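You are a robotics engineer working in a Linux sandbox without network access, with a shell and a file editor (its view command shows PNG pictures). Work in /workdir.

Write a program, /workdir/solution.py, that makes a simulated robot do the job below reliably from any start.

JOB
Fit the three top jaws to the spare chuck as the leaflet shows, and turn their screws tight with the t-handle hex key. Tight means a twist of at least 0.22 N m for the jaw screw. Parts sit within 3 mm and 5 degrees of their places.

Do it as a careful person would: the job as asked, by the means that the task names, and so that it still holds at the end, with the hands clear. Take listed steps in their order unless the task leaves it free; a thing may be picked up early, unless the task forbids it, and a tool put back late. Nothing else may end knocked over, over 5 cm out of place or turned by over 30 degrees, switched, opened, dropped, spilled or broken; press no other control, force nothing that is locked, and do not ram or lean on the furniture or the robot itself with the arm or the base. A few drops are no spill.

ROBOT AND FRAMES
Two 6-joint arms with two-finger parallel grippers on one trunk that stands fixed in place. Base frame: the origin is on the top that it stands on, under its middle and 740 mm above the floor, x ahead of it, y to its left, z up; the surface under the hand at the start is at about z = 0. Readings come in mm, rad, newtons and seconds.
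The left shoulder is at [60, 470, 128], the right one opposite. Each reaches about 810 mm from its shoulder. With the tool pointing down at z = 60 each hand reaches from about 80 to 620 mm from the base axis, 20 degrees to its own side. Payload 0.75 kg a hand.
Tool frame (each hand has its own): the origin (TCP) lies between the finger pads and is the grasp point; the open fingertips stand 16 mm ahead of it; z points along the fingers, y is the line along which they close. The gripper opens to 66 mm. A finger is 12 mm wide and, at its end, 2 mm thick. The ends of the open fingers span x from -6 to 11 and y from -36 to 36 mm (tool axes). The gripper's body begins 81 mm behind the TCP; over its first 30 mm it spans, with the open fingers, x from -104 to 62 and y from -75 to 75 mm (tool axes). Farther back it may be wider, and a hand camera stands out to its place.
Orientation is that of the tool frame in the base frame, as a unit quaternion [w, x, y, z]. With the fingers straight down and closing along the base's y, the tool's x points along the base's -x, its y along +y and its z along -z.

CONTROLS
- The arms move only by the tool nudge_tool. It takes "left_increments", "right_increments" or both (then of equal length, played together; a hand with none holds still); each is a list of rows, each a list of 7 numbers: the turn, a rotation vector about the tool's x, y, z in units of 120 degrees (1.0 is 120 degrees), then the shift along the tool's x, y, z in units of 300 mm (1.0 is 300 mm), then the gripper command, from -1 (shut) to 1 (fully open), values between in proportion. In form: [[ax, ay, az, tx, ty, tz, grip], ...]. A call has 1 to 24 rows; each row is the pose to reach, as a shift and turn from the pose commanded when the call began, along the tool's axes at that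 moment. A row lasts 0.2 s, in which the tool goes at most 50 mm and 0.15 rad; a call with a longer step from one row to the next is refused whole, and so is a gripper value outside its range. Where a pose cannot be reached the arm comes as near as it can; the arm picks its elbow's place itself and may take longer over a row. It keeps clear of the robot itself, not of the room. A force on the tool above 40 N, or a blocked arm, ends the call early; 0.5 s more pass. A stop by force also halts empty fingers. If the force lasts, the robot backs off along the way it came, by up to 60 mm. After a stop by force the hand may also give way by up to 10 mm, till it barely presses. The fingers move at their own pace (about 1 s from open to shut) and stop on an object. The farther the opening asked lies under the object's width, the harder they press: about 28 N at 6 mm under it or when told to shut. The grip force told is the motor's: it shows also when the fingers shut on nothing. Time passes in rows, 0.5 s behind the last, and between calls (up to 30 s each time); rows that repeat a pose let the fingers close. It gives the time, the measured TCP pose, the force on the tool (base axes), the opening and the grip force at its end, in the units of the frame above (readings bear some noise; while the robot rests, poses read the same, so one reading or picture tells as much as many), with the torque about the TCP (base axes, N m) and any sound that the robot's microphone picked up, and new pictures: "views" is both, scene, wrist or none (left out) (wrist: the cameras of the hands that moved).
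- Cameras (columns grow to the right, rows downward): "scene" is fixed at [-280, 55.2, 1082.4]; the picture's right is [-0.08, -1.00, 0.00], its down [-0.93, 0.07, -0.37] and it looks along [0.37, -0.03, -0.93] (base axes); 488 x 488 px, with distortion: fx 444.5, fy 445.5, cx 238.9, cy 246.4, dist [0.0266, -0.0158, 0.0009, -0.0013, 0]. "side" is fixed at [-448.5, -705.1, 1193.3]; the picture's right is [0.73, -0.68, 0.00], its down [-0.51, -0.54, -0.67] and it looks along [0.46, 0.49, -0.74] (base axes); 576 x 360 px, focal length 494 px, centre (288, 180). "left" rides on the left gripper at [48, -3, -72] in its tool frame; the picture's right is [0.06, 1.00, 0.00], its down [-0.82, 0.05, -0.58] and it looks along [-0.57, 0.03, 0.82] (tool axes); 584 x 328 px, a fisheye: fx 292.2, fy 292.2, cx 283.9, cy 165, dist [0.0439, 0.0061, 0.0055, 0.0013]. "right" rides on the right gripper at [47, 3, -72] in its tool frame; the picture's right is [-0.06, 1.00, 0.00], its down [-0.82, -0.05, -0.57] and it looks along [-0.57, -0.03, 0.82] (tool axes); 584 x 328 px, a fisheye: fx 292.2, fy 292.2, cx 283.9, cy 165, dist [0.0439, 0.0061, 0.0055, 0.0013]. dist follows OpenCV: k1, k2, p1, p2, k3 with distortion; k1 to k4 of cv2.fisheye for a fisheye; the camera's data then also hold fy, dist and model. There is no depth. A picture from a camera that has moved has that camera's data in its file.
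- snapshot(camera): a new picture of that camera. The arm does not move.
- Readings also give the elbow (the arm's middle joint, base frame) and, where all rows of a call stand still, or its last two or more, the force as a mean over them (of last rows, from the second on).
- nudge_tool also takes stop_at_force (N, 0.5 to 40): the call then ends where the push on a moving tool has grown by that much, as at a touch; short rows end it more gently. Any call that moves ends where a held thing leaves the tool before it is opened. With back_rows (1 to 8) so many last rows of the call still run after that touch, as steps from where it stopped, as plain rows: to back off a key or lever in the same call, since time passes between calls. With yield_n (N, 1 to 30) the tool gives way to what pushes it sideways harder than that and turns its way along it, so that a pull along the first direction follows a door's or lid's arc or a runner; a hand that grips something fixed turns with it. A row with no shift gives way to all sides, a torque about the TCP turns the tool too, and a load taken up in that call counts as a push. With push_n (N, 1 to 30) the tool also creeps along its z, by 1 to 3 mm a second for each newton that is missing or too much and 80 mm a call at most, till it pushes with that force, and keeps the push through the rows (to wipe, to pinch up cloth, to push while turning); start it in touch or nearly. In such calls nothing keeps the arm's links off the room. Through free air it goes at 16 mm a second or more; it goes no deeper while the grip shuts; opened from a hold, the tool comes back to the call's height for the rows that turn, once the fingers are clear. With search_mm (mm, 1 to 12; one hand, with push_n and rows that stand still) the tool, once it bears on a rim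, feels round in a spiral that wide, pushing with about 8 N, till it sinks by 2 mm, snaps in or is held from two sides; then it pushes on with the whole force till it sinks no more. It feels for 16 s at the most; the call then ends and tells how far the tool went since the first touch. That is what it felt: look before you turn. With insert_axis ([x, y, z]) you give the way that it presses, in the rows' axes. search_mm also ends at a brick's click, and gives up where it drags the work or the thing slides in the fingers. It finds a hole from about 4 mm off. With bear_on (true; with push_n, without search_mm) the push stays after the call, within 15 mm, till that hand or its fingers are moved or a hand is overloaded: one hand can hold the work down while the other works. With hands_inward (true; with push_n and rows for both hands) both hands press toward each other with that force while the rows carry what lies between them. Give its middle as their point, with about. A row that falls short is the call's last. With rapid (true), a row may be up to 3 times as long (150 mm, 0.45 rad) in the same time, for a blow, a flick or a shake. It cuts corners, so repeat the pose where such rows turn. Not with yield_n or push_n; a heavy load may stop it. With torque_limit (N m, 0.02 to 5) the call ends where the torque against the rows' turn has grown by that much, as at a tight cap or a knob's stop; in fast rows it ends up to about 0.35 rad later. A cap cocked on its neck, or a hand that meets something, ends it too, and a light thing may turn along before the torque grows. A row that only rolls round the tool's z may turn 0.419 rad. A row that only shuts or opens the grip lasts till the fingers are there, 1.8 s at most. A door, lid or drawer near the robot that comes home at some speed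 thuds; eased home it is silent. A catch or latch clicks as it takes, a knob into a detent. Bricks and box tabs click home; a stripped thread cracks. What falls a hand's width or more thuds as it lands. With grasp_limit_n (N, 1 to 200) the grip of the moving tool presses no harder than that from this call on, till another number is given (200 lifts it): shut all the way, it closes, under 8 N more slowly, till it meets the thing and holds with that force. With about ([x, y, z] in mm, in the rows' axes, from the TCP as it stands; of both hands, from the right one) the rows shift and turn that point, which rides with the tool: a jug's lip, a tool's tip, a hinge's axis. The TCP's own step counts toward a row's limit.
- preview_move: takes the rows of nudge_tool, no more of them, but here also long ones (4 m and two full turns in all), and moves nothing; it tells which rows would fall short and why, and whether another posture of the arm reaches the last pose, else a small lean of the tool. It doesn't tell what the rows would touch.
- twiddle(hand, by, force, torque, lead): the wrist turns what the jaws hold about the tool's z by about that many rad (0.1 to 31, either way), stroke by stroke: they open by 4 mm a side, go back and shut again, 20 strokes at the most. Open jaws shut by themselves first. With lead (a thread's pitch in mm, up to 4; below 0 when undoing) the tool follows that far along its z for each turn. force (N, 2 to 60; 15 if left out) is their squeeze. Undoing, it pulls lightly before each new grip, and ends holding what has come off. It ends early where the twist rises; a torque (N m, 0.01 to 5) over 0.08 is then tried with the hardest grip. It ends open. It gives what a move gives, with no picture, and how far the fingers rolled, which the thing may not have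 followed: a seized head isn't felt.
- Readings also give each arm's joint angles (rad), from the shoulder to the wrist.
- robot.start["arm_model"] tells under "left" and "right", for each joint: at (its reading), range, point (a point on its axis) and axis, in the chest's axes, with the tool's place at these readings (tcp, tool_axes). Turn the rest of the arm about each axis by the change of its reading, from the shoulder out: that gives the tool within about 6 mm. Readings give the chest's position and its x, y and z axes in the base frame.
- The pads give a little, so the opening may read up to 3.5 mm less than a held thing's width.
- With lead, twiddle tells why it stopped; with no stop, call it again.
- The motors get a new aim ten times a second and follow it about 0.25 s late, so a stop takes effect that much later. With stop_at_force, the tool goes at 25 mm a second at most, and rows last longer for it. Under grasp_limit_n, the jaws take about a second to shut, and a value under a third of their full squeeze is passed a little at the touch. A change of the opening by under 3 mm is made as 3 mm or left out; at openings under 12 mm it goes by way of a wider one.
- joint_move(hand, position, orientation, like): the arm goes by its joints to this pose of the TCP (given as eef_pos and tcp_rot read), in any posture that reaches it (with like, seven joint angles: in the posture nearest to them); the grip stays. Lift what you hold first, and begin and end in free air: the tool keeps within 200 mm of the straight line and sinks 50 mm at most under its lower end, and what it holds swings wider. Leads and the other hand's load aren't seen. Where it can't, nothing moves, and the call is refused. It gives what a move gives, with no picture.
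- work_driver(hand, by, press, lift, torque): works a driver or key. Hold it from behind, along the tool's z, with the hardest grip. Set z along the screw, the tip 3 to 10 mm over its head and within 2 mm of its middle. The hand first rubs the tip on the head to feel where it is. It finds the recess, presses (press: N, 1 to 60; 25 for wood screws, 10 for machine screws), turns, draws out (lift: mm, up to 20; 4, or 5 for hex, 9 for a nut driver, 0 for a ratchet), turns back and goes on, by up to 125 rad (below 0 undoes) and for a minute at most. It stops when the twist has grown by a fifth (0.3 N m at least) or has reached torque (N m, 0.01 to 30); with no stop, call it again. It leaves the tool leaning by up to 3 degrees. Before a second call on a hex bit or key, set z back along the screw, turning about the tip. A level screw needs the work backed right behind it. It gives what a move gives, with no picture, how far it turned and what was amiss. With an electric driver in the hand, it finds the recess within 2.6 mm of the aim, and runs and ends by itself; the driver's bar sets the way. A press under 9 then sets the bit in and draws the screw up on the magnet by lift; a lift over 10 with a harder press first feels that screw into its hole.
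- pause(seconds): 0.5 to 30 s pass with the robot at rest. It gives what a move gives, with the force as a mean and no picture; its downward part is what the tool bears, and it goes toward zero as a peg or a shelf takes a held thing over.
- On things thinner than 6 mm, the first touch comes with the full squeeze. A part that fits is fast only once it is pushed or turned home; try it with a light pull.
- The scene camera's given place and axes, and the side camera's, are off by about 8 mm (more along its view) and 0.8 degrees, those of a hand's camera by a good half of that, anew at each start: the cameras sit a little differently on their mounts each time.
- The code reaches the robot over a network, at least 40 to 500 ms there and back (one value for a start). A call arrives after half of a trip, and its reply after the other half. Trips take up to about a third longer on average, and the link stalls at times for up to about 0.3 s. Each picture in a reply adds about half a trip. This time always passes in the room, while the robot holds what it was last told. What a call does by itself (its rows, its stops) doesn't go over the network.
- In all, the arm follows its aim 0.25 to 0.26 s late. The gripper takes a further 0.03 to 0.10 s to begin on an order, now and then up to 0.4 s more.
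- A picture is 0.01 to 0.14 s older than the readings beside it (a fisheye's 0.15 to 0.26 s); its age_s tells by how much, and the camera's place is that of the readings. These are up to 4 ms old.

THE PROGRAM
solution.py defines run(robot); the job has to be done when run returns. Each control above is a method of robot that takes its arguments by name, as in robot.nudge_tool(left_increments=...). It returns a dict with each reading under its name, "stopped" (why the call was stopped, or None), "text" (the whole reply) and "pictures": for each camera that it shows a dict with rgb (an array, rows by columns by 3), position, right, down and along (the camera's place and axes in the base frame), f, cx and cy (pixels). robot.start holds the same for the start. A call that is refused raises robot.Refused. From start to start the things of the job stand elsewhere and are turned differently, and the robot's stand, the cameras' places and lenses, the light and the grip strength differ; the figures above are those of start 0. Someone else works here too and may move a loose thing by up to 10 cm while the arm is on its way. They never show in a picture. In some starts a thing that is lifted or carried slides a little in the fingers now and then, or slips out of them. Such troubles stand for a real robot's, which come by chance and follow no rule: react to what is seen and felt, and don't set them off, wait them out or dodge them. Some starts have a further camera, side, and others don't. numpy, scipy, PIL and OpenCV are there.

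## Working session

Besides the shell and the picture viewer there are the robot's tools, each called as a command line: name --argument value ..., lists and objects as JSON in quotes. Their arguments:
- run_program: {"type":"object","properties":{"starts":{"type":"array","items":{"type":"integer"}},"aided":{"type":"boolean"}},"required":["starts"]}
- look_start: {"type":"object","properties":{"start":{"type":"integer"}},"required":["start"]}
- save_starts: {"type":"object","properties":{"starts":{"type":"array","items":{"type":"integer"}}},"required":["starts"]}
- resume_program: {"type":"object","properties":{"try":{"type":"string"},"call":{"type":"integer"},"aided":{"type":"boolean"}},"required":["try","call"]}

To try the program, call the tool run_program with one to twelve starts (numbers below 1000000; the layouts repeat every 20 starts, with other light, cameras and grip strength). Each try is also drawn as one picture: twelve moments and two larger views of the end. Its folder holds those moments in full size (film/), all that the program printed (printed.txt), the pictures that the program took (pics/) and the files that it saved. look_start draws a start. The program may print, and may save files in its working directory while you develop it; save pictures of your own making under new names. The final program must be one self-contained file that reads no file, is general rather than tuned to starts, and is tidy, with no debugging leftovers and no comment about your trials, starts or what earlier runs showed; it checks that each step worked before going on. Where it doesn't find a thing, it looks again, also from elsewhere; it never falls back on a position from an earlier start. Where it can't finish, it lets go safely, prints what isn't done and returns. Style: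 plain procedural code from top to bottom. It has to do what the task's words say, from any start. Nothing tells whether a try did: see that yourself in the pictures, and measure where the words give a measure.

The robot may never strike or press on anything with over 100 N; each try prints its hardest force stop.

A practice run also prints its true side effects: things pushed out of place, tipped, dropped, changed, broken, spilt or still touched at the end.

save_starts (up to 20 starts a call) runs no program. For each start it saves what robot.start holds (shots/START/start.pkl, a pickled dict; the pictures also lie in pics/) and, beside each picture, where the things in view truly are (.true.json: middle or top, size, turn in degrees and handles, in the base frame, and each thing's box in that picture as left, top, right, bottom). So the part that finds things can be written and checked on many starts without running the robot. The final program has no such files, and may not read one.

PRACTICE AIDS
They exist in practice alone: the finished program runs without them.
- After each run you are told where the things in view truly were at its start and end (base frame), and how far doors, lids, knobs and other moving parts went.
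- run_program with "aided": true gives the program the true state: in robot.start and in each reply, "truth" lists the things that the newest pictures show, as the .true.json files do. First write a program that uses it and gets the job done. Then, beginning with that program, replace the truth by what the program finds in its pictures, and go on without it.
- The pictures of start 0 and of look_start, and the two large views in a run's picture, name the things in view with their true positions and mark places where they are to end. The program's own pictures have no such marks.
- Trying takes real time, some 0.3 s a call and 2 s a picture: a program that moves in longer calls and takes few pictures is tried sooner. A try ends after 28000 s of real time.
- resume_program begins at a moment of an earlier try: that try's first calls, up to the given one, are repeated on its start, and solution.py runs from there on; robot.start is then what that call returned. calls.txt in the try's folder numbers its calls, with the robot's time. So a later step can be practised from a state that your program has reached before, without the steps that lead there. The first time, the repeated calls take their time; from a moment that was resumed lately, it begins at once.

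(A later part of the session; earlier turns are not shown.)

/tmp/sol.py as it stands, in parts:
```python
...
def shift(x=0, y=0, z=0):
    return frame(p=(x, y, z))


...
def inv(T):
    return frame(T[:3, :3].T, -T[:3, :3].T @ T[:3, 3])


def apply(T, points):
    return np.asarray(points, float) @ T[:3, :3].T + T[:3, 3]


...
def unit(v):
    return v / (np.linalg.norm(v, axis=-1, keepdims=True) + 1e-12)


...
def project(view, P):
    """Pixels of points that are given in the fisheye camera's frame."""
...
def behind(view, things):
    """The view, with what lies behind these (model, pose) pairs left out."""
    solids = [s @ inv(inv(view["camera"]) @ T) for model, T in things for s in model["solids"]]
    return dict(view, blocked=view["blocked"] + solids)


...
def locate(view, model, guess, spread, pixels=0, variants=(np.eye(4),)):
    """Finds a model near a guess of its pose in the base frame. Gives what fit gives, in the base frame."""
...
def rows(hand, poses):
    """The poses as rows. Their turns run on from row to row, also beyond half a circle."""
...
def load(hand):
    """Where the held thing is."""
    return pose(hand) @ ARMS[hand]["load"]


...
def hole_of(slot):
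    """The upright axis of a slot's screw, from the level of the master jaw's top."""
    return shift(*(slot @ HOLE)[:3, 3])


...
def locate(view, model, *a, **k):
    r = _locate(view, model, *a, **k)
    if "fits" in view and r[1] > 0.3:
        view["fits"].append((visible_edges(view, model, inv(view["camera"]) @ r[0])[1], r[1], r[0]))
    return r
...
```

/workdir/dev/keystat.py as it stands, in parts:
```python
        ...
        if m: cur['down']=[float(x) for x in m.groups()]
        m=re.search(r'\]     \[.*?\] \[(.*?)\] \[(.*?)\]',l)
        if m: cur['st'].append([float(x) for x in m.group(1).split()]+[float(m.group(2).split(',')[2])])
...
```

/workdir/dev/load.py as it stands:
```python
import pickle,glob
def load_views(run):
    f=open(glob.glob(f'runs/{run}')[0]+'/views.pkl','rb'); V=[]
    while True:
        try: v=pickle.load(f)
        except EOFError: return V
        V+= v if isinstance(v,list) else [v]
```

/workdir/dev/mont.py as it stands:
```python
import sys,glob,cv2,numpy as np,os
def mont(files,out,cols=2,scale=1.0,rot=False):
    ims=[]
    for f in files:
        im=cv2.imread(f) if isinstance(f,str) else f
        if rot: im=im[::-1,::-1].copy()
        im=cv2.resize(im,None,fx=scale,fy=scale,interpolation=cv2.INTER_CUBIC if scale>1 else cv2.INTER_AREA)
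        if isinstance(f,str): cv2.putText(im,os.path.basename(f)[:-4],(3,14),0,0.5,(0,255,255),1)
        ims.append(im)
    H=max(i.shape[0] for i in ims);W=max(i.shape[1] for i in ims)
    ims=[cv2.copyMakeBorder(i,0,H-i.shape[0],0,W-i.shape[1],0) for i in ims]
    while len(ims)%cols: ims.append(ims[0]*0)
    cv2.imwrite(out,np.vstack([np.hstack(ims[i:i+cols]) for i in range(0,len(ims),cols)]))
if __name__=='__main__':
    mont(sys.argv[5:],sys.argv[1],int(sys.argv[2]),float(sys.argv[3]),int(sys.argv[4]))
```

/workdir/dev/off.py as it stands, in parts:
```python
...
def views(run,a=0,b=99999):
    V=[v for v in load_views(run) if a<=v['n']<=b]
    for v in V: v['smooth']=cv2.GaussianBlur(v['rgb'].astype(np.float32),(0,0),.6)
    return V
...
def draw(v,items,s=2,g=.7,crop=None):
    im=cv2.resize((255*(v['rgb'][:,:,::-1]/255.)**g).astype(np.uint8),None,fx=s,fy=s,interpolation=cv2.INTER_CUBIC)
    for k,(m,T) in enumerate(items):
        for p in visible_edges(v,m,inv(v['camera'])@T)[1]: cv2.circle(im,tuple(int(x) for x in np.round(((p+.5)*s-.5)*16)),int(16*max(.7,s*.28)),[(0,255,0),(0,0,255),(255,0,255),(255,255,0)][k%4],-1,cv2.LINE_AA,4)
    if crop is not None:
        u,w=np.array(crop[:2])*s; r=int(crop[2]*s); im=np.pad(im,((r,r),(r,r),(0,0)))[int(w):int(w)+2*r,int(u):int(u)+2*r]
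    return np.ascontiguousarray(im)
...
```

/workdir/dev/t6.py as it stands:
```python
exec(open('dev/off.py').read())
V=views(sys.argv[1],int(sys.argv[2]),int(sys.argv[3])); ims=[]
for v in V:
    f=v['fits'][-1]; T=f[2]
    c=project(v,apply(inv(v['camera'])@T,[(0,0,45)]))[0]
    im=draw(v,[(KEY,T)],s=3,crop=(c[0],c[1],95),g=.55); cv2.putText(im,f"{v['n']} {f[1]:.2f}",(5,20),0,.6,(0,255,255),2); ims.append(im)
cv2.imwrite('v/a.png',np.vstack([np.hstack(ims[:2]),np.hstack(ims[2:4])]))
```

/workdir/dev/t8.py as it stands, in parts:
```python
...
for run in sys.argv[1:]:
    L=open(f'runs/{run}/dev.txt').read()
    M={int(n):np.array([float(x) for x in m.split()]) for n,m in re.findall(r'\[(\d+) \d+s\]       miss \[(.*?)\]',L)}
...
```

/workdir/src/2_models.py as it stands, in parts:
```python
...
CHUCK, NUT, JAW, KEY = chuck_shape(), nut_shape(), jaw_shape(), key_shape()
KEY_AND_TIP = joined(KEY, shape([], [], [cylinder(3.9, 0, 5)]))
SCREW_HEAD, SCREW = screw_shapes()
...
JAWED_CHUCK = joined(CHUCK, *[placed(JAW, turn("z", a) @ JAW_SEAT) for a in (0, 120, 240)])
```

```bash
cd /workdir && cat > dev/t12.py <<'E'
exec(open('dev/off.py').read())
V=views(sys.argv[1],int(sys.argv[2]),int(sys.argv[3])); ims=[]
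for v in V:
    if len(v['fits'])<2: continue
    seen=v['fits'][0][2]; T=v['fits'][-1][2]
    h=hole_of(seen)
    c=project(v,apply(inv(v['camera'])@h,[(0,0,34)]))[0]
    H,share,_=locate(behind(v,[(JAWED_CHUCK,seen),(KEY,T)]),SCREW_HEAD,h@shift(z=2),(2,2,.5,1.5,1.5,1.5))
    print(v['n'],round(share,2),(inv(h)@H@shift(z=30))[:3,3],(inv(h)@T)[:3,3])
    a=draw(v,[],s=8,crop=(c[0],c[1],28),g=.5); b=draw(v,[(KEY_AND_TIP,T),(SCREW_HEAD,h@shift(z=2)),(JAWED_CHUCK,seen)],s=8,crop=(c[0],c[1],28),g=.5)
    ims.append(np.vstack([a,b]))
cv2.imwrite('v/a.png',np.hstack(ims[:4]))
E
python3 dev/t12.py 049_start110 724 780; tail -5 runs/049_start110/printed.txt; ls runs/049_start110
```

```text
728 0.86 [ 2.3  -0.99 32.32] [ 1.22  1.12 40.03]
731 0.83 [ 2.39 -0.93 32.32] [-1.95  1.03 41.55]
734 0.83 [ 2.33 -0.96 32.39] [-0.6  -1.57 42.67]
737 0.65 [-0.18 -1.16 32.78] [ 0.18 -3.5  42.5 ]
748 0.61 [-0.03 -0.83 32.62] [ 2.38 -1.42 38.48]
751 0.64 [-0.24 -1.08 32.61] [-0.94 -0.3  41.06]
754 0.69 [-0.13 -1.06 32.68] [-0.67 -2.84 41.99]
757 0.84 [ 2.09 -0.77 32.23] [-1.91 -0.99 43.93]
769 0.79 [ 2.38 -1.14 32.38] [ 0.69  0.47 39.99]
772 0.81 [ 2.41 -1.2  32.47] [-1.56  1.01 42.61]
775 0.79 [ 2.43 -1.23 32.44] [-1.67 -1.06 44.45]
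778 0.64 [-0.13 -1.08 32.7 ] [-0.68 -3.5  43.04]
T-nuts not in their slots: 0
jaws not set: 0
screws not put in: 0
screws not tight: 3
calls 1154 time 1822 cpu 54
calls.txt
ck_cal.pkl
ck_jaw0.pkl
ck_jaw1.pkl
ck_jaw2.pkl
ck_nut0.pkl
ck_nut1.pkl
ck_nut2.pkl
ck_screw0.pkl
ck_screw1.pkl
ck_screw2.pkl
dev.txt
film
film.png
log.pkl
pics
printed.txt
solution.py
views.pkl
```

View /workdir/v/a.png

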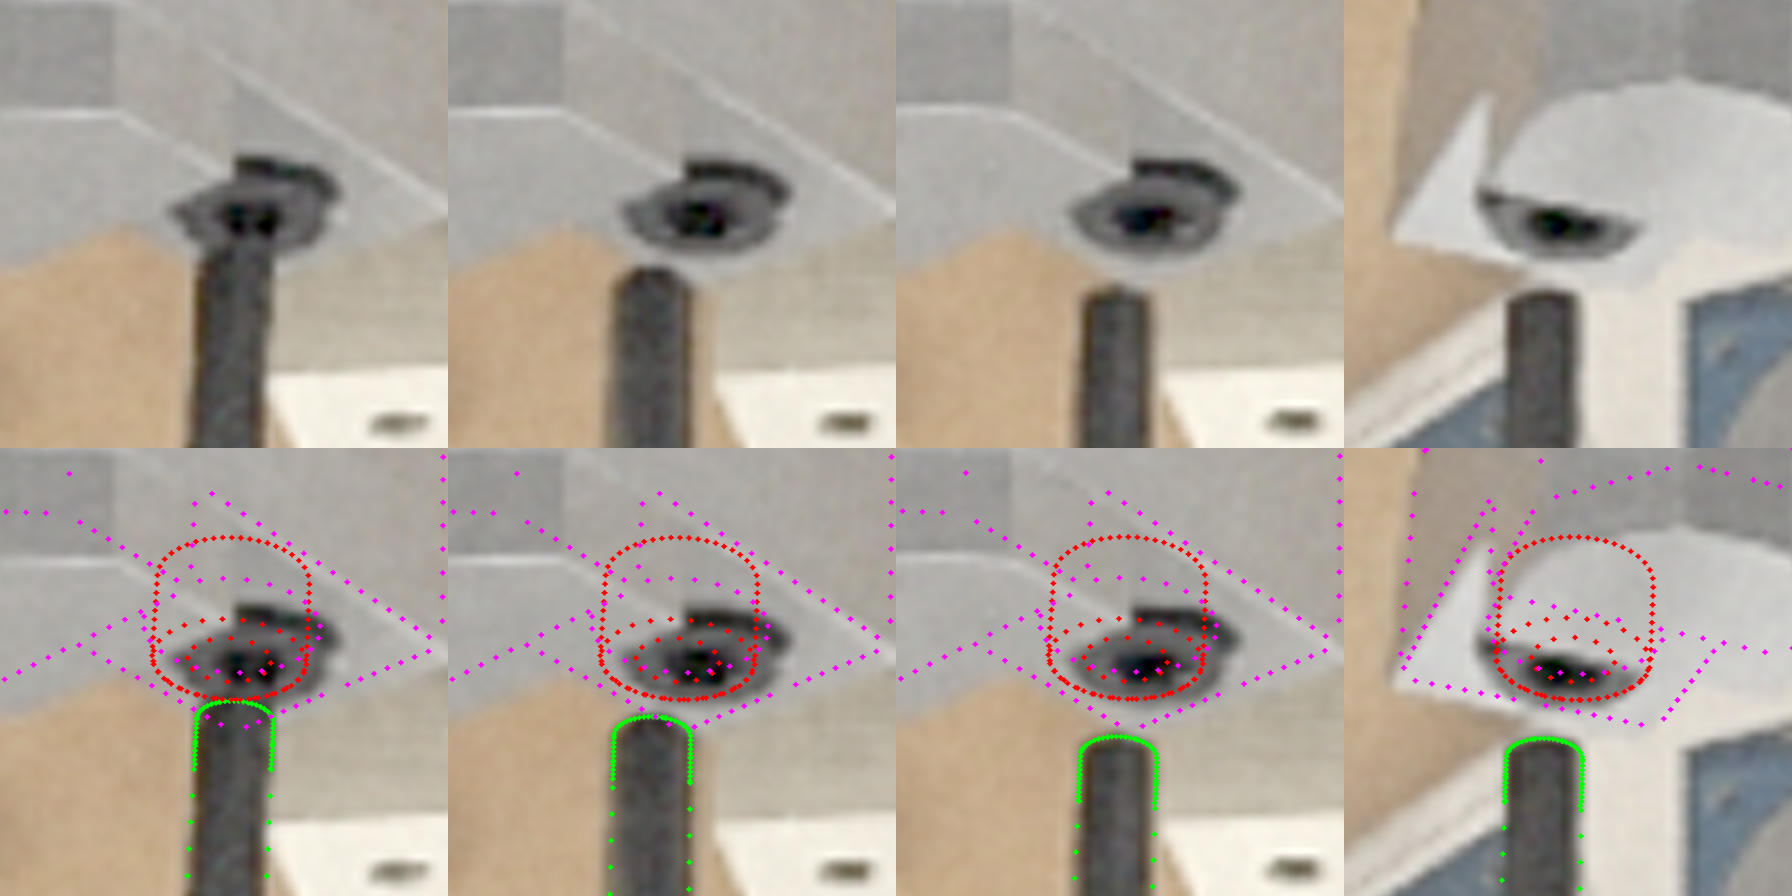

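```bash
cd /workdir && cat > dev/t13.py <<'E'
exec(open('dev/off.py').read())
import re
def head_in(v,z):
    seen=v['fits'][0][2]; T=v['fits'][-1][2]; h=hole_of(seen)
    H,share,I=locate(behind(v,[(JAWED_CHUCK,seen),(KEY,T)]),SCREW_HEAD,h@shift(z=z-30),(1,1,.5,2,2,2),3)
    p=(H@shift(z=30))[:3,3]; sight=p-v['camera'][:3,3]; s=np.cross(sight,[0,0,1]); A=unit(np.array([s,np.cross(s,sight)]))
    return A,A@(p-h[:3,3]-[0,0,z]),share
out=[]
for d in sys.argv[1:]:
    run=d.replace('runs/','').rstrip('/')
    L=open(d+'/dev.txt').read().split('\n'); rows=[]; cur=None
    for l in L:
        m=re.search(r'\[(\d+) .*sighted .* load \[(.*)\]',l)
        if m: n=int(m.group(1)); ld=[float(x) for x in m.group(2).split()]
        m=re.search(r'\] down \(([-\d.]+),([-\d.]+),([-\d.]+).*\) ([\d.]+)',l)
        if m: cur={'run':run,'n':n,'load':ld,'down':[float(x) for x in m.groups()[:3]],'head':float(m.group(4)),'st':[]}; rows.append(cur)
        m=re.search(r'\]     \[.*?\] \[(.*?)\] \[(.*?)\]',l)
        if m: cur['st'].append([float(x) for x in m.group(1).split()])
    if not rows: continue
    V=[v for v in views(run,rows[0]['n']-12) if len(v['fits'])>=2]
    for r in rows:
        G=[v for v in V if v['n']<=r['n']][-4:]
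        F=[head_in(v,r['head']) for v in G]
        A=np.vstack([f[0] for f in F]); b=np.concatenate([f[1] for f in F])
        x=np.linalg.lstsq(np.vstack([A,np.eye(3)*.15]),np.r_[b,0,0,0],rcond=None)[0]
        r.update(x=x,res=A@x-b,shares=[f[2] for f in F]); out.append(r)
        print(run,r['n'],'head',r['head'].__round__(1),'x',x.round(1),'z',round(r['head']+x[2],1),'sh',np.round(r['shares'],2),'res',np.abs(r['res']).max().round(1),'down',r['down'],'end',r['st'][-1][2],'IN' if r['st'][-1][2]<26.8 else '')
pickle.dump(out,open('/tmp/heads.pkl','wb'))
E
python3 dev/t13.py runs/049_* runs/044_* runs/043_* > /tmp/heads.txt; grep -E "start(110|109|107|100)" /tmp/heads.txt | cut -c5-; python3 - <<'E'
import pickle,numpy as np
R=pickle.load(open('/tmp/heads.pkl','rb')); R=[r for r in R if abs(r['load'][0])<3 and r['load'][2]>42]
ok=np.array([r['st'][-1][2]<26.8 for r in R])
for name,off in (('nominal',np.array([np.hypot(*r['down'][:2]) for r in R])),('head',np.array([np.hypot(*(r['down'][:2]-r['x'][:2])) for r in R]))):
    print(name)
    for a,b in ((0,.5),(.5,1),(1,1.5),(1.5,2),(2,2.5),(2.5,3),(3,9)):
        k=(off>=a)&(off<b); print(' ',a,b,k.sum(),round(ok[k].mean(),2) if k.any() else '')
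E
```

```text
start100 621 head 32.0 x [-0.2 -0.9 -1.5] z 30.5 sh [0.66 0.73 0.69 0.66] res 0.1 down [0.3, 0.5, 31.9] end 30.9 
start100 641 head 32.0 x [-0.  -1.1 -2. ] z 30.0 sh [0.68 0.67 0.67 0.7 ] res 0.1 down [0.2, 0.0, 30.4] end 24.6 IN
start100 662 head 30.8 x [-0.2 -1.3 -1.8] z 29.0 sh [0.8  0.79 0.83 0.69] res 0.2 down [0.0, 0.2, 29.6] end 23.0 IN
start100 683 head 29.6 x [ 0.  -1.9 -2.1] z 27.5 sh [0.71 0.73 0.68 0.  ] res 0.8 down [1.2, -0.1, 29.0] end 24.8 IN
start100 706 head 28.4 x [ 0.1 -0.3 -1.2] z 27.2 sh [0. 0. 0. 0.] res 0.6 down [-0.5, 0.1, 27.4] end 25.6 IN
start100 756 head 32.0 x [-0.5 -0.1 -1. ] z 31.0 sh [0.72 0.73 0.82 0.76] res 0.1 down [0.4, 1.7, 33.2] end 31.5 
start100 776 head 32.0 x [-0.5 -0.2 -1.3] z 30.7 sh [0.76 0.77 0.7  0.74] res 0.1 down [-0.5, 0.2, 31.5] end 25.6 IN
start100 801 head 30.8 x [-0.4  0.2 -1.1] z 29.7 sh [0.75 0.78 0.78 0.79] res 0.2 down [0.3, 0.2, 30.3] end 24.5 IN
start100 822 head 29.6 x [-0.1  0.1 -2. ] z 27.6 sh [0. 0. 0. 0.] res 0.0 down [-0.2, -0.2, 27.3] end 23.2 IN
start100 843 head 28.4 x [-0.5 -0.9 -1.4] z 27.0 sh [0. 0. 0. 0.] res 0.2 down [0.0, 0.1, 27.1] end 23.3 IN
start100 923 head 32.0 x [ 0.3  0.1 -0.6] z 31.4 sh [0.83 0.87 0.81 0.7 ] res 0.3 down [0.3, -0.3, 31.4] end 30.3 
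start100 943 head 32.0 x [ 0.5  0.3 -1.2] z 30.8 sh [0.67 0.69 0.69 0.8 ] res 0.2 down [0.4, -0.1, 31.2] end 29.8 
start100 963 head 32.0 x [ 0.5  0.3 -1.9] z 30.1 sh [0.83 0.8  0.81 0.68] res 0.1 down [0.2, -0.4, 31.1] end 23.9 IN
start100 984 head 30.8 x [ 0.7  0.2 -1.4] z 29.4 sh [0.73 0.71 0.67 0.77] res 0.3 down [-0.0, -0.1, 30.1] end 23.2 IN
start100 1005 head 29.6 x [ 0.8  0.1 -1.7] z 27.9 sh [0.   0.   0.   0.78] res 0.5 down [0.0, -0.4, 28.8] end 24.1 IN
start100 1053 head 28.0 x [ 0. -0. -0.] z 28.0 sh [0. 0. 0. 0.] res 0.0 down [-0.0, -0.5, 28.0] end 24.1 IN
start107 760 head 32.0 x [-0.  -0.5 -1.2] z 30.8 sh [0.75 0.65 0.77 0.67] res 0.1 down [-0.1, 0.1, 31.6] end 25.7 IN
start107 782 head 30.8 x [ 0.3 -1.  -0.9] z 29.9 sh [0.71 0.69 0.68 0.78] res 0.1 down [-0.0, 0.8, 29.9] end 23.3 IN
start107 805 head 29.6 x [ 0.2 -0.7 -0.5] z 29.1 sh [0.7  0.79 0.76 0.65] res 0.1 down [-1.1, 0.1, 28.4] end 23.4 IN
start107 828 head 28.4 x [ 1.  -0.3 -0.2] z 28.2 sh [0.76 0.65 0.72 0.  ] res 0.6 down [0.0, 0.6, 27.5] end 23.0 IN
start107 876 head 32.0 x [-0.1  0.3 -0.7] z 31.3 sh [0.78 0.76 0.79 0.81] res 0.1 down [-0.2, 0.9, 31.9] end 26.1 IN
start107 899 head 30.8 x [-0.2  0.6 -0.5] z 30.3 sh [0.77 0.79 0.73 0.74] res 0.2 down [-0.6, 2.5, 31.8] end 30.1 
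start107 921 head 31.8 x [-0.3  0.1 -2.2] z 29.7 sh [0.75 0.78 0.77 0.74] res 0.1 down [0.6, 1.0, 30.9] end 23.2 IN
start107 942 head 30.6 x [-0.6  1.2 -1.1] z 29.5 sh [0.73 0.7  0.67 0.63] res 0.3 down [-0.1, 1.8, 30.2] end 28.2 
start107 962 head 30.6 x [-0.1  1.2 -2.1] z 28.6 sh [0.79 0.78 0.79 0.72] res 0.4 down [-1.3, 0.8, 30.3] end 23.2 IN
start107 983 head 29.4 x [-0.5  0.8 -1.5] z 27.9 sh [0. 0. 0. 0.] res 0.2 down [-0.1, 0.8, 28.4] end 27.7 
start107 1005 head 29.4 x [-0.1  0.  -2. ] z 27.4 sh [0. 0. 0. 0.] res 0.0 down [-0.5, 0.2, 31.3] end 26.3 IN
start107 1087 head 32.0 x [ 0.2  0.2 -0.7] z 31.3 sh [0.87 0.82 0.83 0.75] res 0.3 down [0.9, -0.6, 31.4] end 25.8 IN
start107 1110 head 30.8 x [ 0.6  0.8 -0.7] z 30.1 sh [0.71 0.7  0.72 0.82] res 0.1 down [-0.1, 0.1, 30.3] end 24.6 IN
start107 1131 head 29.6 x [ 0.9  0.8 -0.5] z 29.1 sh [0.76 0.81 0.81 0.69] res 0.1 down [0.5, 0.4, 28.5] end 24.1 IN
start107 1152 head 28.4 x [0.6 0.3 0. ] z 28.4 sh [0.8  0.78 0.71 0.  ] res 0.4 down [-0.3, -0.8, 28.0] end 23.3 IN
start107 1188 head 28.0 x [-0. -0. -0.] z 28.0 sh [0. 0. 0. 0.] res 0.0 down [0.2, -1.0, 28.9] end 28.4 
start107 1208 head 28.9 x [ 0.6  0.7 -1.1] z 27.8 sh [0.71 0.73 0.   0.  ] res 0.5 down [0.7, 0.4, 26.5] end 23.9 IN
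start107 1260 head 28.0 x [-0.  0. -0.] z 28.0 sh [0. 0. 0. 0.] res 0.0 down [-0.7, -0.3, 28.3] end 26.3 IN
start109 722 head 32.0 x [ 0.1 -0.6 -1. ] z 31.0 sh [0.72 0.68 0.7  0.58] res 0.4 down [0.6, 1.3, 33.3] end 30.9 
start109 744 head 32.0 x [-0.2 -0.4 -1.4] z 30.6 sh [0.67 0.66 0.67 0.73] res 0.3 down [0.6, -0.4, 31.3] end 30.2 
start109 766 head 32.0 x [-0.  -0.6 -1.9] z 30.1 sh [0.73 0.78 0.76 0.75] res 0.3 down [-0.2, -0.9, 30.5] end 25.7 IN
start109 789 head 30.8 x [-0.2 -0.3 -1.5] z 29.3 sh [0.74 0.72 0.76 0.69] res 0.1 down [0.2, 0.9, 31.5] end 27.0 
start109 810 head 30.3 x [-0.2 -1.  -2.4] z 27.8 sh [0.69 0.74 0.72 0.67] res 0.1 down [0.3, 1.1, 29.7] end 24.1 IN
start109 831 head 29.1 x [-0.2 -0.9 -1.3] z 27.7 sh [0. 0. 0. 0.] res 0.2 down [-0.9, 0.4, 28.5] end 27.7 
start109 853 head 29.1 x [-0.2 -0.7 -1.9] z 27.2 sh [0. 0. 0. 0.] res 0.6 down [0.2, -0.3, 27.7] end 25.8 IN
start109 903 head 32.0 x [-0.9  0.1 -1.2] z 30.8 sh [0.72 0.73 0.73 0.61] res 0.1 down [0.7, 1.3, 33.3] end 31.5 
start109 923 head 32.0 x [-0.2  0.3 -1. ] z 31.0 sh [0.64 0.69 0.7  0.71] res 0.1 down [-0.4, 1.3, 31.9] end 31.2 
start109 945 head 32.0 x [-0.7  0.2 -1.9] z 30.1 sh [0.76 0.76 0.71 0.71] res 0.1 down [2.0, 1.2, 33.1] end 32.1 
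start109 967 head 32.0 x [-0.8  0.1 -1.8] z 30.2 sh [0.71 0.72 0.74 0.75] res 0.2 down [-0.7, 0.5, 31.0] end 25.3 IN
start109 990 head 30.8 x [-0.2 -0.2 -1.7] z 29.1 sh [0.62 0.6  0.64 0.67] res 0.3 down [-0.8, 0.2, 29.5] end 23.9 IN
start109 1013 head 29.6 x [-1.  -0.  -1.8] z 27.8 sh [0. 0. 0. 0.] res 0.4 down [0.0, 1.3, 29.5] end 28.2 
start109 1035 head 29.6 x [-0.1  0.1 -2. ] z 27.6 sh [0. 0. 0. 0.] res 0.0 down [-0.1, 0.1, 28.1] end 25.9 IN
start109 1104 head 32.0 x [ 0.2  0.  -0.8] z 31.2 sh [0.82 0.75 0.78 0.68] res 0.2 down [-0.1, 0.2, 31.6] end 25.9 IN
start109 1127 head 30.8 x [ 0.6  0.7 -0.9] z 29.9 sh [0.59 0.67 0.69 0.84] res 0.2 down [-1.1, -0.7, 31.7] end 29.5 
start109 1148 head 31.7 x [ 0.4  0.6 -1.7] z 29.9 sh [0.77 0.76 0.73 0.7 ] res 0.3 down [-0.0, 0.4, 30.7] end 24.3 IN
start109 1170 head 30.5 x [ 0.9  0.7 -1.8] z 28.6 sh [0.7  0.74 0.72 0.71] res 0.2 down [0.2, -1.0, 30.4] end 23.2 IN
start109 1192 head 29.3 x [ 0.6  0.9 -2.3] z 26.9 sh [0.   0.   0.   0.73] res 0.6 down [-0.8, 0.6, 28.5] end 25.2 IN
start109 1243 head 28.0 x [-0.  0.  0.] z 28.0 sh [0. 0. 0. 0.] res 0.0 down [-0.4, -0.1, 26.0] end 25.0 IN
start110 695 head 32.0 x [ 0.5 -0.  -0.6] z 31.4 sh [0.86 0.83 0.87 0.63] res 0.2 down [-0.1, -0.3, 31.1] end 30.0 
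start110 715 head 32.0 x [ 1.7 -3.8 -1.3] z 30.7 sh [0.66 0.7  0.68 0.83] res 0.3 down [0.5, 0.6, 32.6] end 32.7 
start110 737 head 32.0 x [ 1.8 -3.  -0.9] z 31.1 sh [0.84 0.83 0.83 0.65] res 0.1 down [0.5, 0.6, 32.9] end 32.7 
start110 757 head 32.0 x [ 1.6 -2.5 -0.8] z 31.2 sh [0.63 0.65 0.68 0.83] res 0.2 down [0.7, 0.9, 32.7] end 32.7 
start110 778 head 32.0 x [ 1.9 -3.  -0.8] z 31.2 sh [0.78 0.8  0.8  0.65] res 0.2 down [0.4, 0.9, 33.3] end 32.9 
start110 798 head 32.0 x [ 2.1 -3.2 -1. ] z 31.0 sh [0.59 0.6  0.67 0.8 ] res 0.3 down [-1.3, 0.8, 32.9] end 32.9 
start110 820 head 32.0 x [ 2.  -3.2 -0.8] z 31.2 sh [0.74 0.82 0.79 0.63] res 0.3 down [0.9, 1.3, 32.6] end 32.5 
start110 840 head 32.0 x [ 1.8 -2.9 -0.9] z 31.1 sh [0.6  0.59 0.67 0.9 ] res 0.1 down [0.4, 0.6, 32.8] end 32.9 
start110 860 head 32.0 x [ 2.  -2.9 -0.9] z 31.1 sh [0.77 0.79 0.76 0.63] res 0.3 down [-0.0, 1.8, 33.1] end 32.8 
start110 881 head 32.0 x [ 1.6 -2.4 -0.7] z 31.3 sh [0.69 0.64 0.64 0.86] res 0.2 down [1.1, 0.4, 33.0] end 32.8 
start110 902 head 32.0 x [ 1.8 -2.6 -0.9] z 31.1 sh [0.75 0.78 0.89 0.66] res 0.1 down [0.2, 0.8, 32.6] end 32.4 
start110 921 head 32.0 x [ 1.6 -2.3 -0.9] z 31.1 sh [0.53 0.56 0.65 0.86] res 0.1 down [0.4, 0.3, 33.2] end 33.2 
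start110 941 head 32.0 x [ 1.6 -2.3 -1. ] z 31.0 sh [0.87 0.81 0.78 0.65] res 0.1 down [0.1, 0.8, 32.6] end 32.7 
start110 962 head 32.0 x [ 1.5 -2.2 -0.9] z 31.1 sh [0.59 0.63 0.64 0.85] res 0.3 down [0.4, 1.0, 33.0] end 32.8 
start110 983 head 32.0 x [ 0.6 -1.  -1.1] z 30.9 sh [0.86 0.85 0.85 0.67] res 0.2 down [-1.2, 0.7, 32.6] end 32.1 
start110 1005 head 32.0 x [ 0.6 -0.9 -1.2] z 30.8 sh [0.6  0.67 0.69 0.85] res 0.1 down [-0.7, 1.3, 32.6] end 32.1 
start110 1027 head 32.0 x [ 0.7 -1.2 -1.1] z 30.9 sh [0.87 0.84 0.91 0.63] res 0.2 down [0.1, 0.8, 32.8] end 30.6 
start110 1047 head 32.0 x [ 0.1 -1.  -1.2] z 30.8 sh [0.65 0.67 0.72 0.78] res 0.1 down [0.4, -0.3, 31.0] end 30.2 
start110 1069 head 32.0 x [-0.2 -1.  -2.1] z 29.9 sh [0.81 0.85 0.81 0.71] res 0.1 down [1.3, 0.8, 31.8] end 31.4 
start110 1089 head 32.0 x [-0.1 -0.5 -1.9] z 30.1 sh [0.72 0.75 0.75 0.85] res 0.2 down [-0.4, 1.6, 33.3] end 31.9 
nominal
  0 0.5 96 0.9
  0.5 1 182 0.76
  1 1.5 94 0.56
  1.5 2 28 0.39
  2 2.5 7 0.43
  2.5 3 4 0.5
  3 9 1 0.0
head
  0 0.5 74 0.89
  0.5 1 123 0.85
  1 1.5 113 0.66
  1.5 2 46 0.59
  2 2.5 26 0.5
  2.5 3 12 0.42
  3 9 18 0.11
```

```bash
cd /workdir && for r in runs/049_* runs/043_* runs/039_*; do grep -E "reseated|sighted|socket" $r/dev.txt | grep -B2 -A1 reseated | sed -E 's/rest \[.*\] load/load/' | cut -c1-120 | sed "s/^/${r:5:12} /"; done; awk '/^\[12[0-9][0-9] /' runs/049_start101/dev.txt | grep -v "   tip \|   miss" | cut -c1-140 | tail -30
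```

```text
049_start100 [843 1452s] sighted [ 1.7  0.2 -2.3  0.1  0.1 -0.2] load [-1.1  0.2 42.9]
049_start100 [864 1484s] socket [-1.2 -0.4 21.8] [-0.5 -0.2 -1.5]
049_start100 [873 1498s] reseated 8.9 (1.0,0.8,52.4 yaw 179.9 lean 179.6)
049_start100 [923 1590s] sighted [ 0.3  1.   0.9 -0.4 -0.3  0.1] load [ 0.6 -0.7 54.2]
049_start105 [844 1233s] sighted [ 0.3 -0.2 -0.1  0.1 -0.1  0. ] load [ 0.6 -0.2 42.8]
049_start105 [857 1258s] socket [-0.1 -0.5 23.3] [ 0.6 -0.7 -1.3]
049_start105 [864 1268s] reseated 8.8 (0.3,-0.1,53.0 yaw 179.9 lean 179.8)
049_start105 [877 1291s] sighted [ 0.7 -0.2 -1.   0.  -0.  -0.1] load [ 0.9  0.  52. ]
049_start107 [1005 1334s] sighted [-0.2  0.1 -0.4 -0.2 -0.7 -0. ] load [-0.5 -0.1 43. ]
049_start107 [1031 1366s] socket [-0.6  0.2 24.2] [-0.1 -0.7 -1.6]
049_start107 [1040 1377s] reseated 10.0 (1.9,-0.3,55.7 yaw -179.8 lean 179.5)
049_start107 [1087 1444s] sighted [-0.5 -0.5 -3.1 -0.2  0.2 -0.3] load [-0.1 -0.  49.5]
043_start102 [1080 1510s] sighted [ 0.6  0.1 -1.5  0.2 -1.7 -0.2] load [ 3.6 -0.9 54.5]
043_start102 [1091 1531s] socket [ 1.7 -0.  24.4] [-0.6 -0.7 -0.2]
043_start102 [1096 1537s] reseated 8.8 (-0.0,-0.5,52.7 yaw -179.8 lean 180.0)
043_start102 [1109 1558s] sighted [-1.4 -0.9 -1.1 -1.   1.5 -0.1] load [-1.5 -0.4 51.5]
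043_start90 [1008 1330s] sighted [-0.2  0.1 -1.3 -0.1 -0.3 -0.1] load [ 1.   0.1 42.4]
043_start90 [1021 1353s] socket [-1.2  0.3 19.5] [-0.5  0.3 -4. ]
043_start90 [1027 1360s] reseated 8.4 (-0.3,0.4,53.2 yaw -179.9 lean 179.9)
043_start90 [1040 1382s] sighted [ 0.3  0.2 -1.9 -0.3  0.4 -0.2] load [-0.1 -0.2 51.2]
[1203 1634s] sighted [-0.9  0.5 -2.5 -1.1 -1.2 -0.2] rest [-0.4  0.8  0.6  1.1 -0.3 -1.  -0.1 -0.9] load [-1.  -0.1 50.5]
[1215 1655s] sighted [ 2.   1.  -5.8  0.7 -1.8 -0.6] rest [-0.   1.2  0.3 -1.  -0.2 -0.1 -0.  -0.1] load [ 1.   0.9 44.7]
[1225 1672s] lower from (0.4,-0.5,19.4 yaw -0.1 lean 0.1)
[1226 1676s] lower (4.0,-1.4,8.3 yaw -0.1 lean 1.0)
[1232 1683s] lower from (0.5,-0.3,19.4 yaw 0.1 lean 0.2)
[1233 1686s] lower (4.7,-1.8,7.4 yaw -0.2 lean 1.4)
[1237 1691s] lower from (1.3,1.0,18.8 yaw -0.1 lean 0.2)
[1238 1695s] lower (4.1,0.4,5.9 yaw -0.1 lean 0.9)
[1242 1701s] lower from (-0.4,0.2,18.5 yaw 0.3 lean 0.3)
[1243 1705s] lower (-0.4,1.3,-0.9 yaw 0.1 lean 0.1)
[1244 1707s] home (10.1,-1.8,13.9 yaw -0.1 lean 2.3)
[1250 1717s] key 0.14 (168.3,-239.0,25.9 yaw 97.6 lean 0.3)
[1250 1717s] SLIPPED (174.7,-279.1,136.5 yaw -91.6 lean 167.5)
[1256 1722s] survey {'key': [(175, -254, 7, 0)]}
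[1261 1727s] key 0.82 (175.4,-254.1,6.8 yaw -91.6 lean 0.5)
[1264 1730s] key 0.81 (175.5,-253.7,6.7 yaw -91.6 lean 0.7)
[1270 1739s] key held 8.8 (-0.4,0.0,53.4 yaw 0.1 lean 179.7)
[1279 1755s] arc 60 120
[1291 1771s] sighted [-4.2  0.3 -0.1  1.2  1.4 -0. ] rest [-0.1  0.1  0.1  0.2 -0.  -0.1 -0.1 -0.2] load [-3.6  0.2 53.3]
```

```bash
cd /workdir && awk '/^\[(11[6-9][0-9]|12[01][0-9]) /' runs/049_start101/dev.txt | cut -c1-150; python3 dev/t6.py 049_start101 1204 1215; for r in runs/049_* runs/043_*; do echo -n "${r:5} "; awk '/checkpoint tight/{n=0;s=""} /\] lower \(/{s=s" "$4} /\] home/{print s, "home",$4}' $r/dev.txt | tr '\n' ';'; echo; done
```

```text
[1161 1576s] key 0.89 (89.9,1.2,103.9 yaw 24.5 lean 0.4)
[1171 1590s] key 0.84 (90.2,1.6,102.7 yaw 24.5 lean 0.7)
[1174 1593s] key 0.87 (89.6,1.4,101.4 yaw 24.4 lean 0.5)
[1182 1605s] key held 9.0 (-0.0,0.8,53.0 yaw -179.9 lean 179.9)
[1191 1617s] arc 60 120
[1194 1619s]    tip 0.93 (157.5,0.3,77.5 yaw 178.7 lean 0.4)
[1194 1619s]       miss [-0.6  0.6 -0.3]
[1197 1624s]    tip 0.93 (157.7,0.2,77.4 yaw 178.8 lean 0.3)
[1197 1624s]       miss [ 0.1  0.1 -0.3]
[1200 1629s]    tip 0.94 (157.5,0.4,77.4 yaw 178.7 lean 0.4)
[1200 1629s]       miss [-0.4 -2.   3.5]
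[1203 1634s]    tip 0.91 (160.6,0.0,80.5 yaw 179.3 lean 0.7)
[1203 1634s]       miss [ 1.9 -1.3  4. ]
[1203 1634s] sighted [-0.9  0.5 -2.5 -1.1 -1.2 -0.2] rest [-0.4  0.8  0.6  1.1 -0.3 -1.  -0.1 -0.9] load [-1.  -0.1 50.5]
[1206 1640s]    tip 0.9 (160.4,-0.3,80.5 yaw 179.0 lean 0.7)
[1206 1640s]       miss [-1.1 -2.1  2.4]
[1209 1645s]    tip 0.94 (160.5,-0.4,80.9 yaw 179.1 lean 0.6)
[1209 1645s]       miss [ 2.5 -2.5  7.1]
[1212 1650s]    tip 0.92 (160.4,-0.5,80.7 yaw 179.0 lean 0.5)
[1212 1650s]       miss [ 3.1 -0.7  4.5]
[1215 1655s]    tip 0.94 (157.3,0.5,77.4 yaw 178.6 lean 0.3)
[1215 1655s]       miss [-1.8 -1.3  3.9]
[1215 1655s] sighted [ 2.   1.  -5.8  0.7 -1.8 -0.6] rest [-0.   1.2  0.3 -1.  -0.2 -0.1 -0.  -0.1] load [ 1.   0.9 44.7]
049_start100  (0.5,-0.4,0.0 home (0.8,-0.2,0.4;
049_start101  (4.0,-1.4,8.3 (4.7,-1.8,7.4 (4.1,0.4,5.9 (-0.4,1.3,-0.9 home (10.1,-1.8,13.9; (4.0,-1.4,8.3 (4.7,-1.8,7.4 (4.1,0.4,5.9 (-0.4,1.3,-0.9 (0.1,0.5,0.1 home (0.1,0.0,0.3;
049_start103  (1.0,-0.3,0.6 home (0.5,-0.1,1.5;
049_start104  (0.9,-0.7,0.3 home (1.2,-1.0,1.6;
049_start105  (0.6,-0.1,-1.1 home (1.0,0.7,0.1;
049_start106 
049_start107  (0.9,0.2,1.0 home (1.4,-0.5,1.5;
049_start108  (0.6,0.3,-0.4 home (1.2,0.3,1.2;
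049_start109  (1.0,-0.2,0.6 home (1.0,-0.1,1.4;
049_start110  (-0.3,-0.3,0.3 (0.6,-0.5,0.4 (0.0,-0.1,0.2 (0.2,-0.4,-1.0 (-0.6,-0.2,-0.9 (-0.9,-0.2,1.5 (0.3,-0.4,-0.4 home (0.0,-0.2,0.5;
049_start111  (-0.8,-0.5,4.3 (1.6,-1.2,7.4 (1.8,-0.9,2.8 home (2.3,-2.8,20.8;
049_start112  (0.5,-0.1,0.7 home (0.2,0.2,1.4;
043_start102  (0.4,-0.1,18.0 home (0.4,0.0,1.8;
043_start86  (0.8,0.0,17.7 home (1.1,-0.2,1.8;
043_start90  (0.0,-0.4,16.9 home (1.0,-0.8,1.6;
043_start91 
043_start92  (0.5,0.3,17.2 home (1.0,-1.0,0.7;
043_start93  (-0.3,-1.2,17.4 home (0.3,0.6,0.6;
043_start94  (0.7,-0.2,17.0 home (0.3,0.5,0.8;
043_start95  (0.7,-0.1,17.0 home (1.6,-0.3,1.8;
043_start96  (-0.0,-0.2,17.3 home (1.0,0.4,0.3;
043_start97  (1.1,-0.0,17.6 home (-0.4,-0.0,3.0;
043_start98  (0.3,-0.2,17.1 home (0.9,-0.8,1.5;
043_start99  (0.3,0.2,17.2 home (1.5,-0.4,2.1;
```

View /workdir/v/a.png

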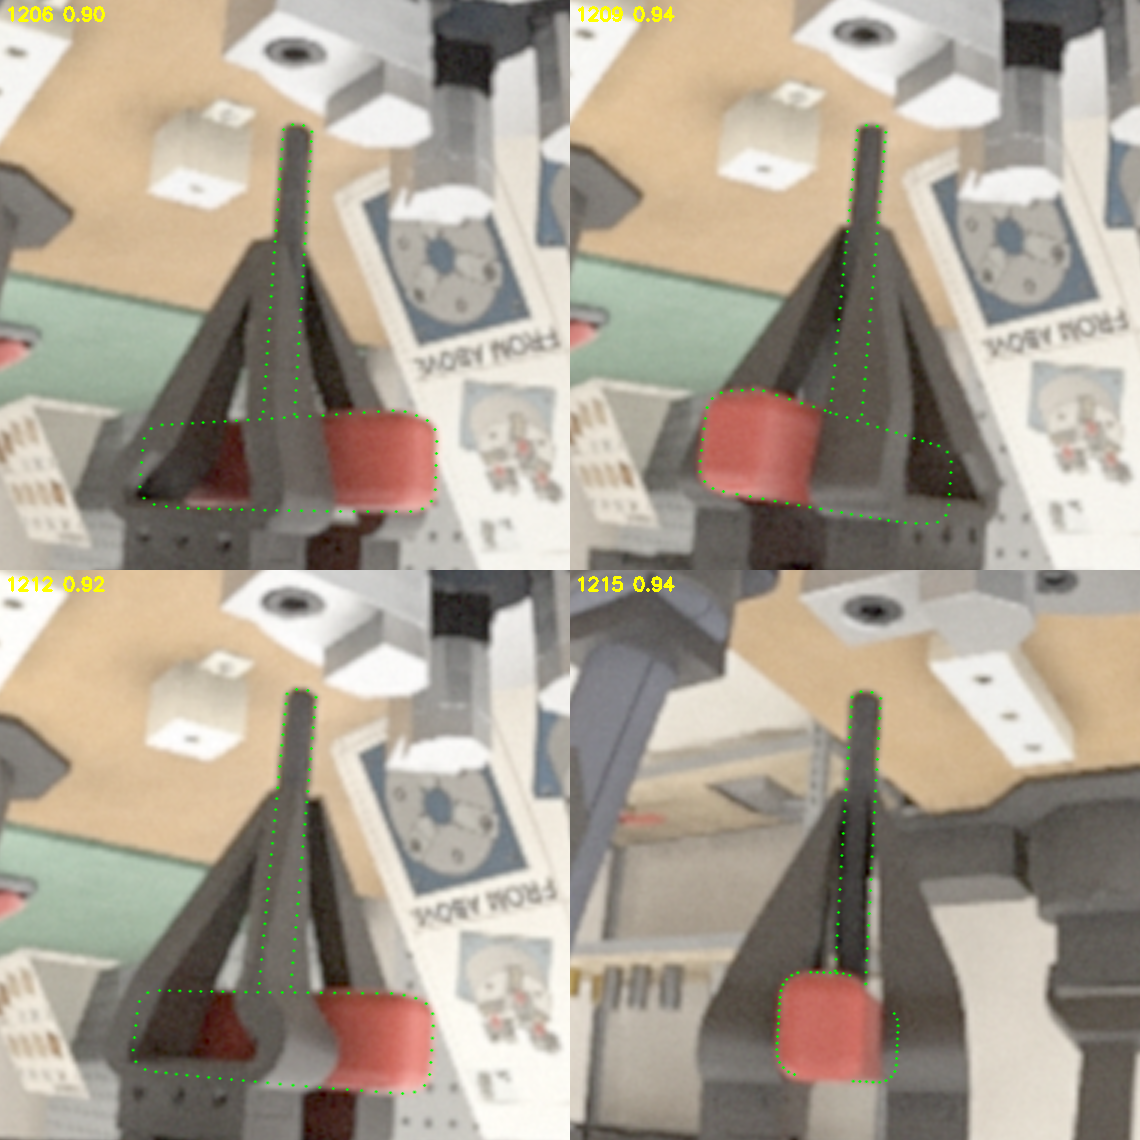

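```bash
cd /workdir && python3 - <<'E'
import pickle,numpy as np
R=pickle.load(open('/tmp/heads.pkl','rb')); R=[r for r in R if r['load'][2]>42 and min(r['shares'])>.5]
ok=np.array([r['st'][-1][2]<r['head']+r['x'][2]-2.5 for r in R]); off=np.array([np.hypot(*(r['down'][:2]-r['x'][:2])) for r in R]); ask=np.array([np.hypot(*r['load'][:2]) for r in R])
for a,b in ((0,.5),(.5,1),(1,1.5),(1.5,2.2),(2.2,9)):
    print('askew',a,b,[(int(k.sum()),round(float(ok[k].mean()),2)) if k.any() else '' for c,d in ((0,.8),(.8,1.4),(1.4,2),(2,3),(3,9)) for k in [(ask>=a)&(ask<b)&(off>=c)&(off<d)]])
zh=np.array([r['head']+r['x'][2] for r in R]); end=np.array([r['st'][-1][2] for r in R])-zh; dn=np.array([r['down'][2] for r in R])-zh
print(np.histogram(end,np.arange(-9,3.1,.5))); print('down',np.histogram(dn,np.arange(-4,4.1,.5)))
for a,b in ((-9,-1),(-1,0),(0,.7),(.7,1.5),(1.5,9)):
    k=(dn>=a)&(dn<b); print('down',a,b,k.sum(),ok[k].mean().round(2), off[k].mean().round(2))
print(np.percentile([np.hypot(*r['x'][:2]) for r in R],[50,75,90,95]))
E
```

```text
askew 0 0.5 [(33, 0.94), (23, 0.65), (21, 0.67), (9, 0.44), (2, 0.0)]
askew 0.5 1 [(42, 0.83), (30, 0.77), (16, 0.75), (8, 0.62), (3, 0.67)]
askew 1 1.5 [(8, 0.62), (18, 0.83), (8, 0.62), (4, 0.0), '']
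askew 1.5 2.2 [(8, 0.88), (7, 0.86), (4, 0.75), (5, 0.0), (5, 0.0)]
askew 2.2 9 [(4, 1.0), (2, 1.0), (1, 0.0), (2, 0.0), (6, 0.0)]
(array([ 8,  5,  6, 13, 26, 25, 33, 35, 18,  5,  4,  5,  4,  6,  2, 12, 14,
       17,  7,  2,  6, 12,  2,  0]), array([-9. , -8.5, -8. , -7.5, -7. , -6.5, -6. , -5.5, -5. , -4.5, -4. ,
       -3.5, -3. , -2.5, -2. , -1.5, -1. , -0.5,  0. ,  0.5,  1. ,  1.5,
        2. ,  2.5,  3. ]))
down (array([ 0,  1,  1,  3, 12, 15, 27, 30, 47, 37, 40, 33, 13,  7,  2,  0]), array([-4. , -3.5, -3. , -2.5, -2. , -1.5, -1. , -0.5,  0. ,  0.5,  1. ,
        1.5,  2. ,  2.5,  3. ,  3.5,  4. ]))
down -9 -1 32 0.94 0.76
down -1 0 57 0.89 0.94
down 0 0.7 62 0.68 0.95
down 0.7 1.5 62 0.65 1.41
down 1.5 9 56 0.45 2.24
[0.71492098 0.95850654 1.26745448 1.60978639]
```

```bash
cd /workdir && python3 - <<'E'
import re,glob,numpy as np
H=[]
for d in sorted(glob.glob('runs/04[349]_*')+glob.glob('runs/039_*')):
    L=open(d+'/dev.txt').read().split('\n')
    for i,l in enumerate(L):
        m=re.search(r'twists (\[.*\])',l)
        if m:
            t=eval(m.group(1)); firm=min(sorted(t)[-2:],default=0)
            nxt=[x for x in L[i+1:i+8] if 'socket' in x or 'sighted' in x][:1]
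            s=re.search(r'socket \[(.*?)\]',nxt[0]) if nxt else None
            if firm>.33:
                p=[float(x) for x in s.group(1).split()] if s else None
                if p and np.hypot(*p[:2])<4.5 and p[2]<28: H.append(p[2])
                else: print('rejected',d[5:],l[:14],firm,p)
            else: print('  not firm',d[5:],l[:130])
print(len(H),np.percentile(H,[0,5,25,50,75,90,95,100]),sorted(H)[-8:])
E
```

```text
  not firm 039_start80 [1002 1344s] twists [0.09, 0.26, 0.23, 0.23, 0.25, 0.26, 0.28, 0.28, 0.28, 0.32, 0.33, 0.33, 0.36, 0.3] 8.8
  not firm 039_start82 [948 1322s] twists [0.2, 0.24, 0.25, 0.23, 0.28, 0.25, 0.26, 0.24, 0.3, 0.3, 0.31, 0.3, 0.33, 0.3] 9.1
rejected 044_start102 [1120 1520s] t 0.52 [1.0, -1.3, 30.0]
rejected 049_start101 [1113 1510s] t 0.56 [-1.0, -0.0, 29.6]
  not firm 049_start104 [775 950s] twists [0.24, 0.24, 0.23, 0.28, 0.24, 0.26, 0.3, 0.3, 0.29, 0.31, 0.32, 0.34, 0.31] 9.1
  not firm 049_start107 [1173 1591s] twists [0.23, 0.22, 0.23, 0.23, 0.25, 0.25, 0.24, 0.23, 0.24, 0.23, 0.28, 0.27, 0.25, 0.26] 8.4
  not firm 049_start111 [923 1507s] twists [0.0, 0.01, 0.01, 0.0, 0.04, 0.06, 0.04, 0.0, 0.01, 0.02, 0.02, 0.04, 0.02, -0.01] 7.3
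rejected 049_start111 [1034 1717s] t 0.47 None
rejected 049_start111 [1066 1771s] t 0.6 None
rejected 049_start111 [1096 1823s] t 0.57 None
  not firm 049_start111 [1137 1886s] twists [0.03, -0.01, 0.05, -0.02, 0.05, 0.0, 0.0, -0.02, -0.02, 0.0, 0.03, 0.01, 0.03, -0.01] 6.3
rejected 049_start111 [1186 1974s] t 0.71 None
rejected 049_start111 [1239 2068s] t 0.68 None
rejected 049_start111 [1274 2132s] t 0.5 [6.1, -9.1, 26.2]
  not firm 049_start111 [1315 2196s] twists [0.12, 0.2, 0.57, 0.03, 0.02, 0.02, 0.02, 0.04, 0.01, 0.03, 0.0, -0.02, 0.0, -0.02] 5.9
rejected 049_start111 [1385 2325s] t 0.73 None
  not firm 049_start111 [1426 2387s] twists [0.04, 0.0, 0.01, -0.02, 0.02, 0.01, 0.01, -0.01, 0.02, 0.02, 0.01, 0.03, 0.0, -0.02] 5.6
rejected 049_start111 [1453 2431s] t 0.8 None
rejected 049_start111 [1488 2488s] t 0.54 None
130 [20.9   21.245 21.9   22.75  24.475 25.21  25.755 26.5  ] [25.7, 25.8, 25.9, 26.0, 26.0, 26.1, 26.5, 26.5]
```

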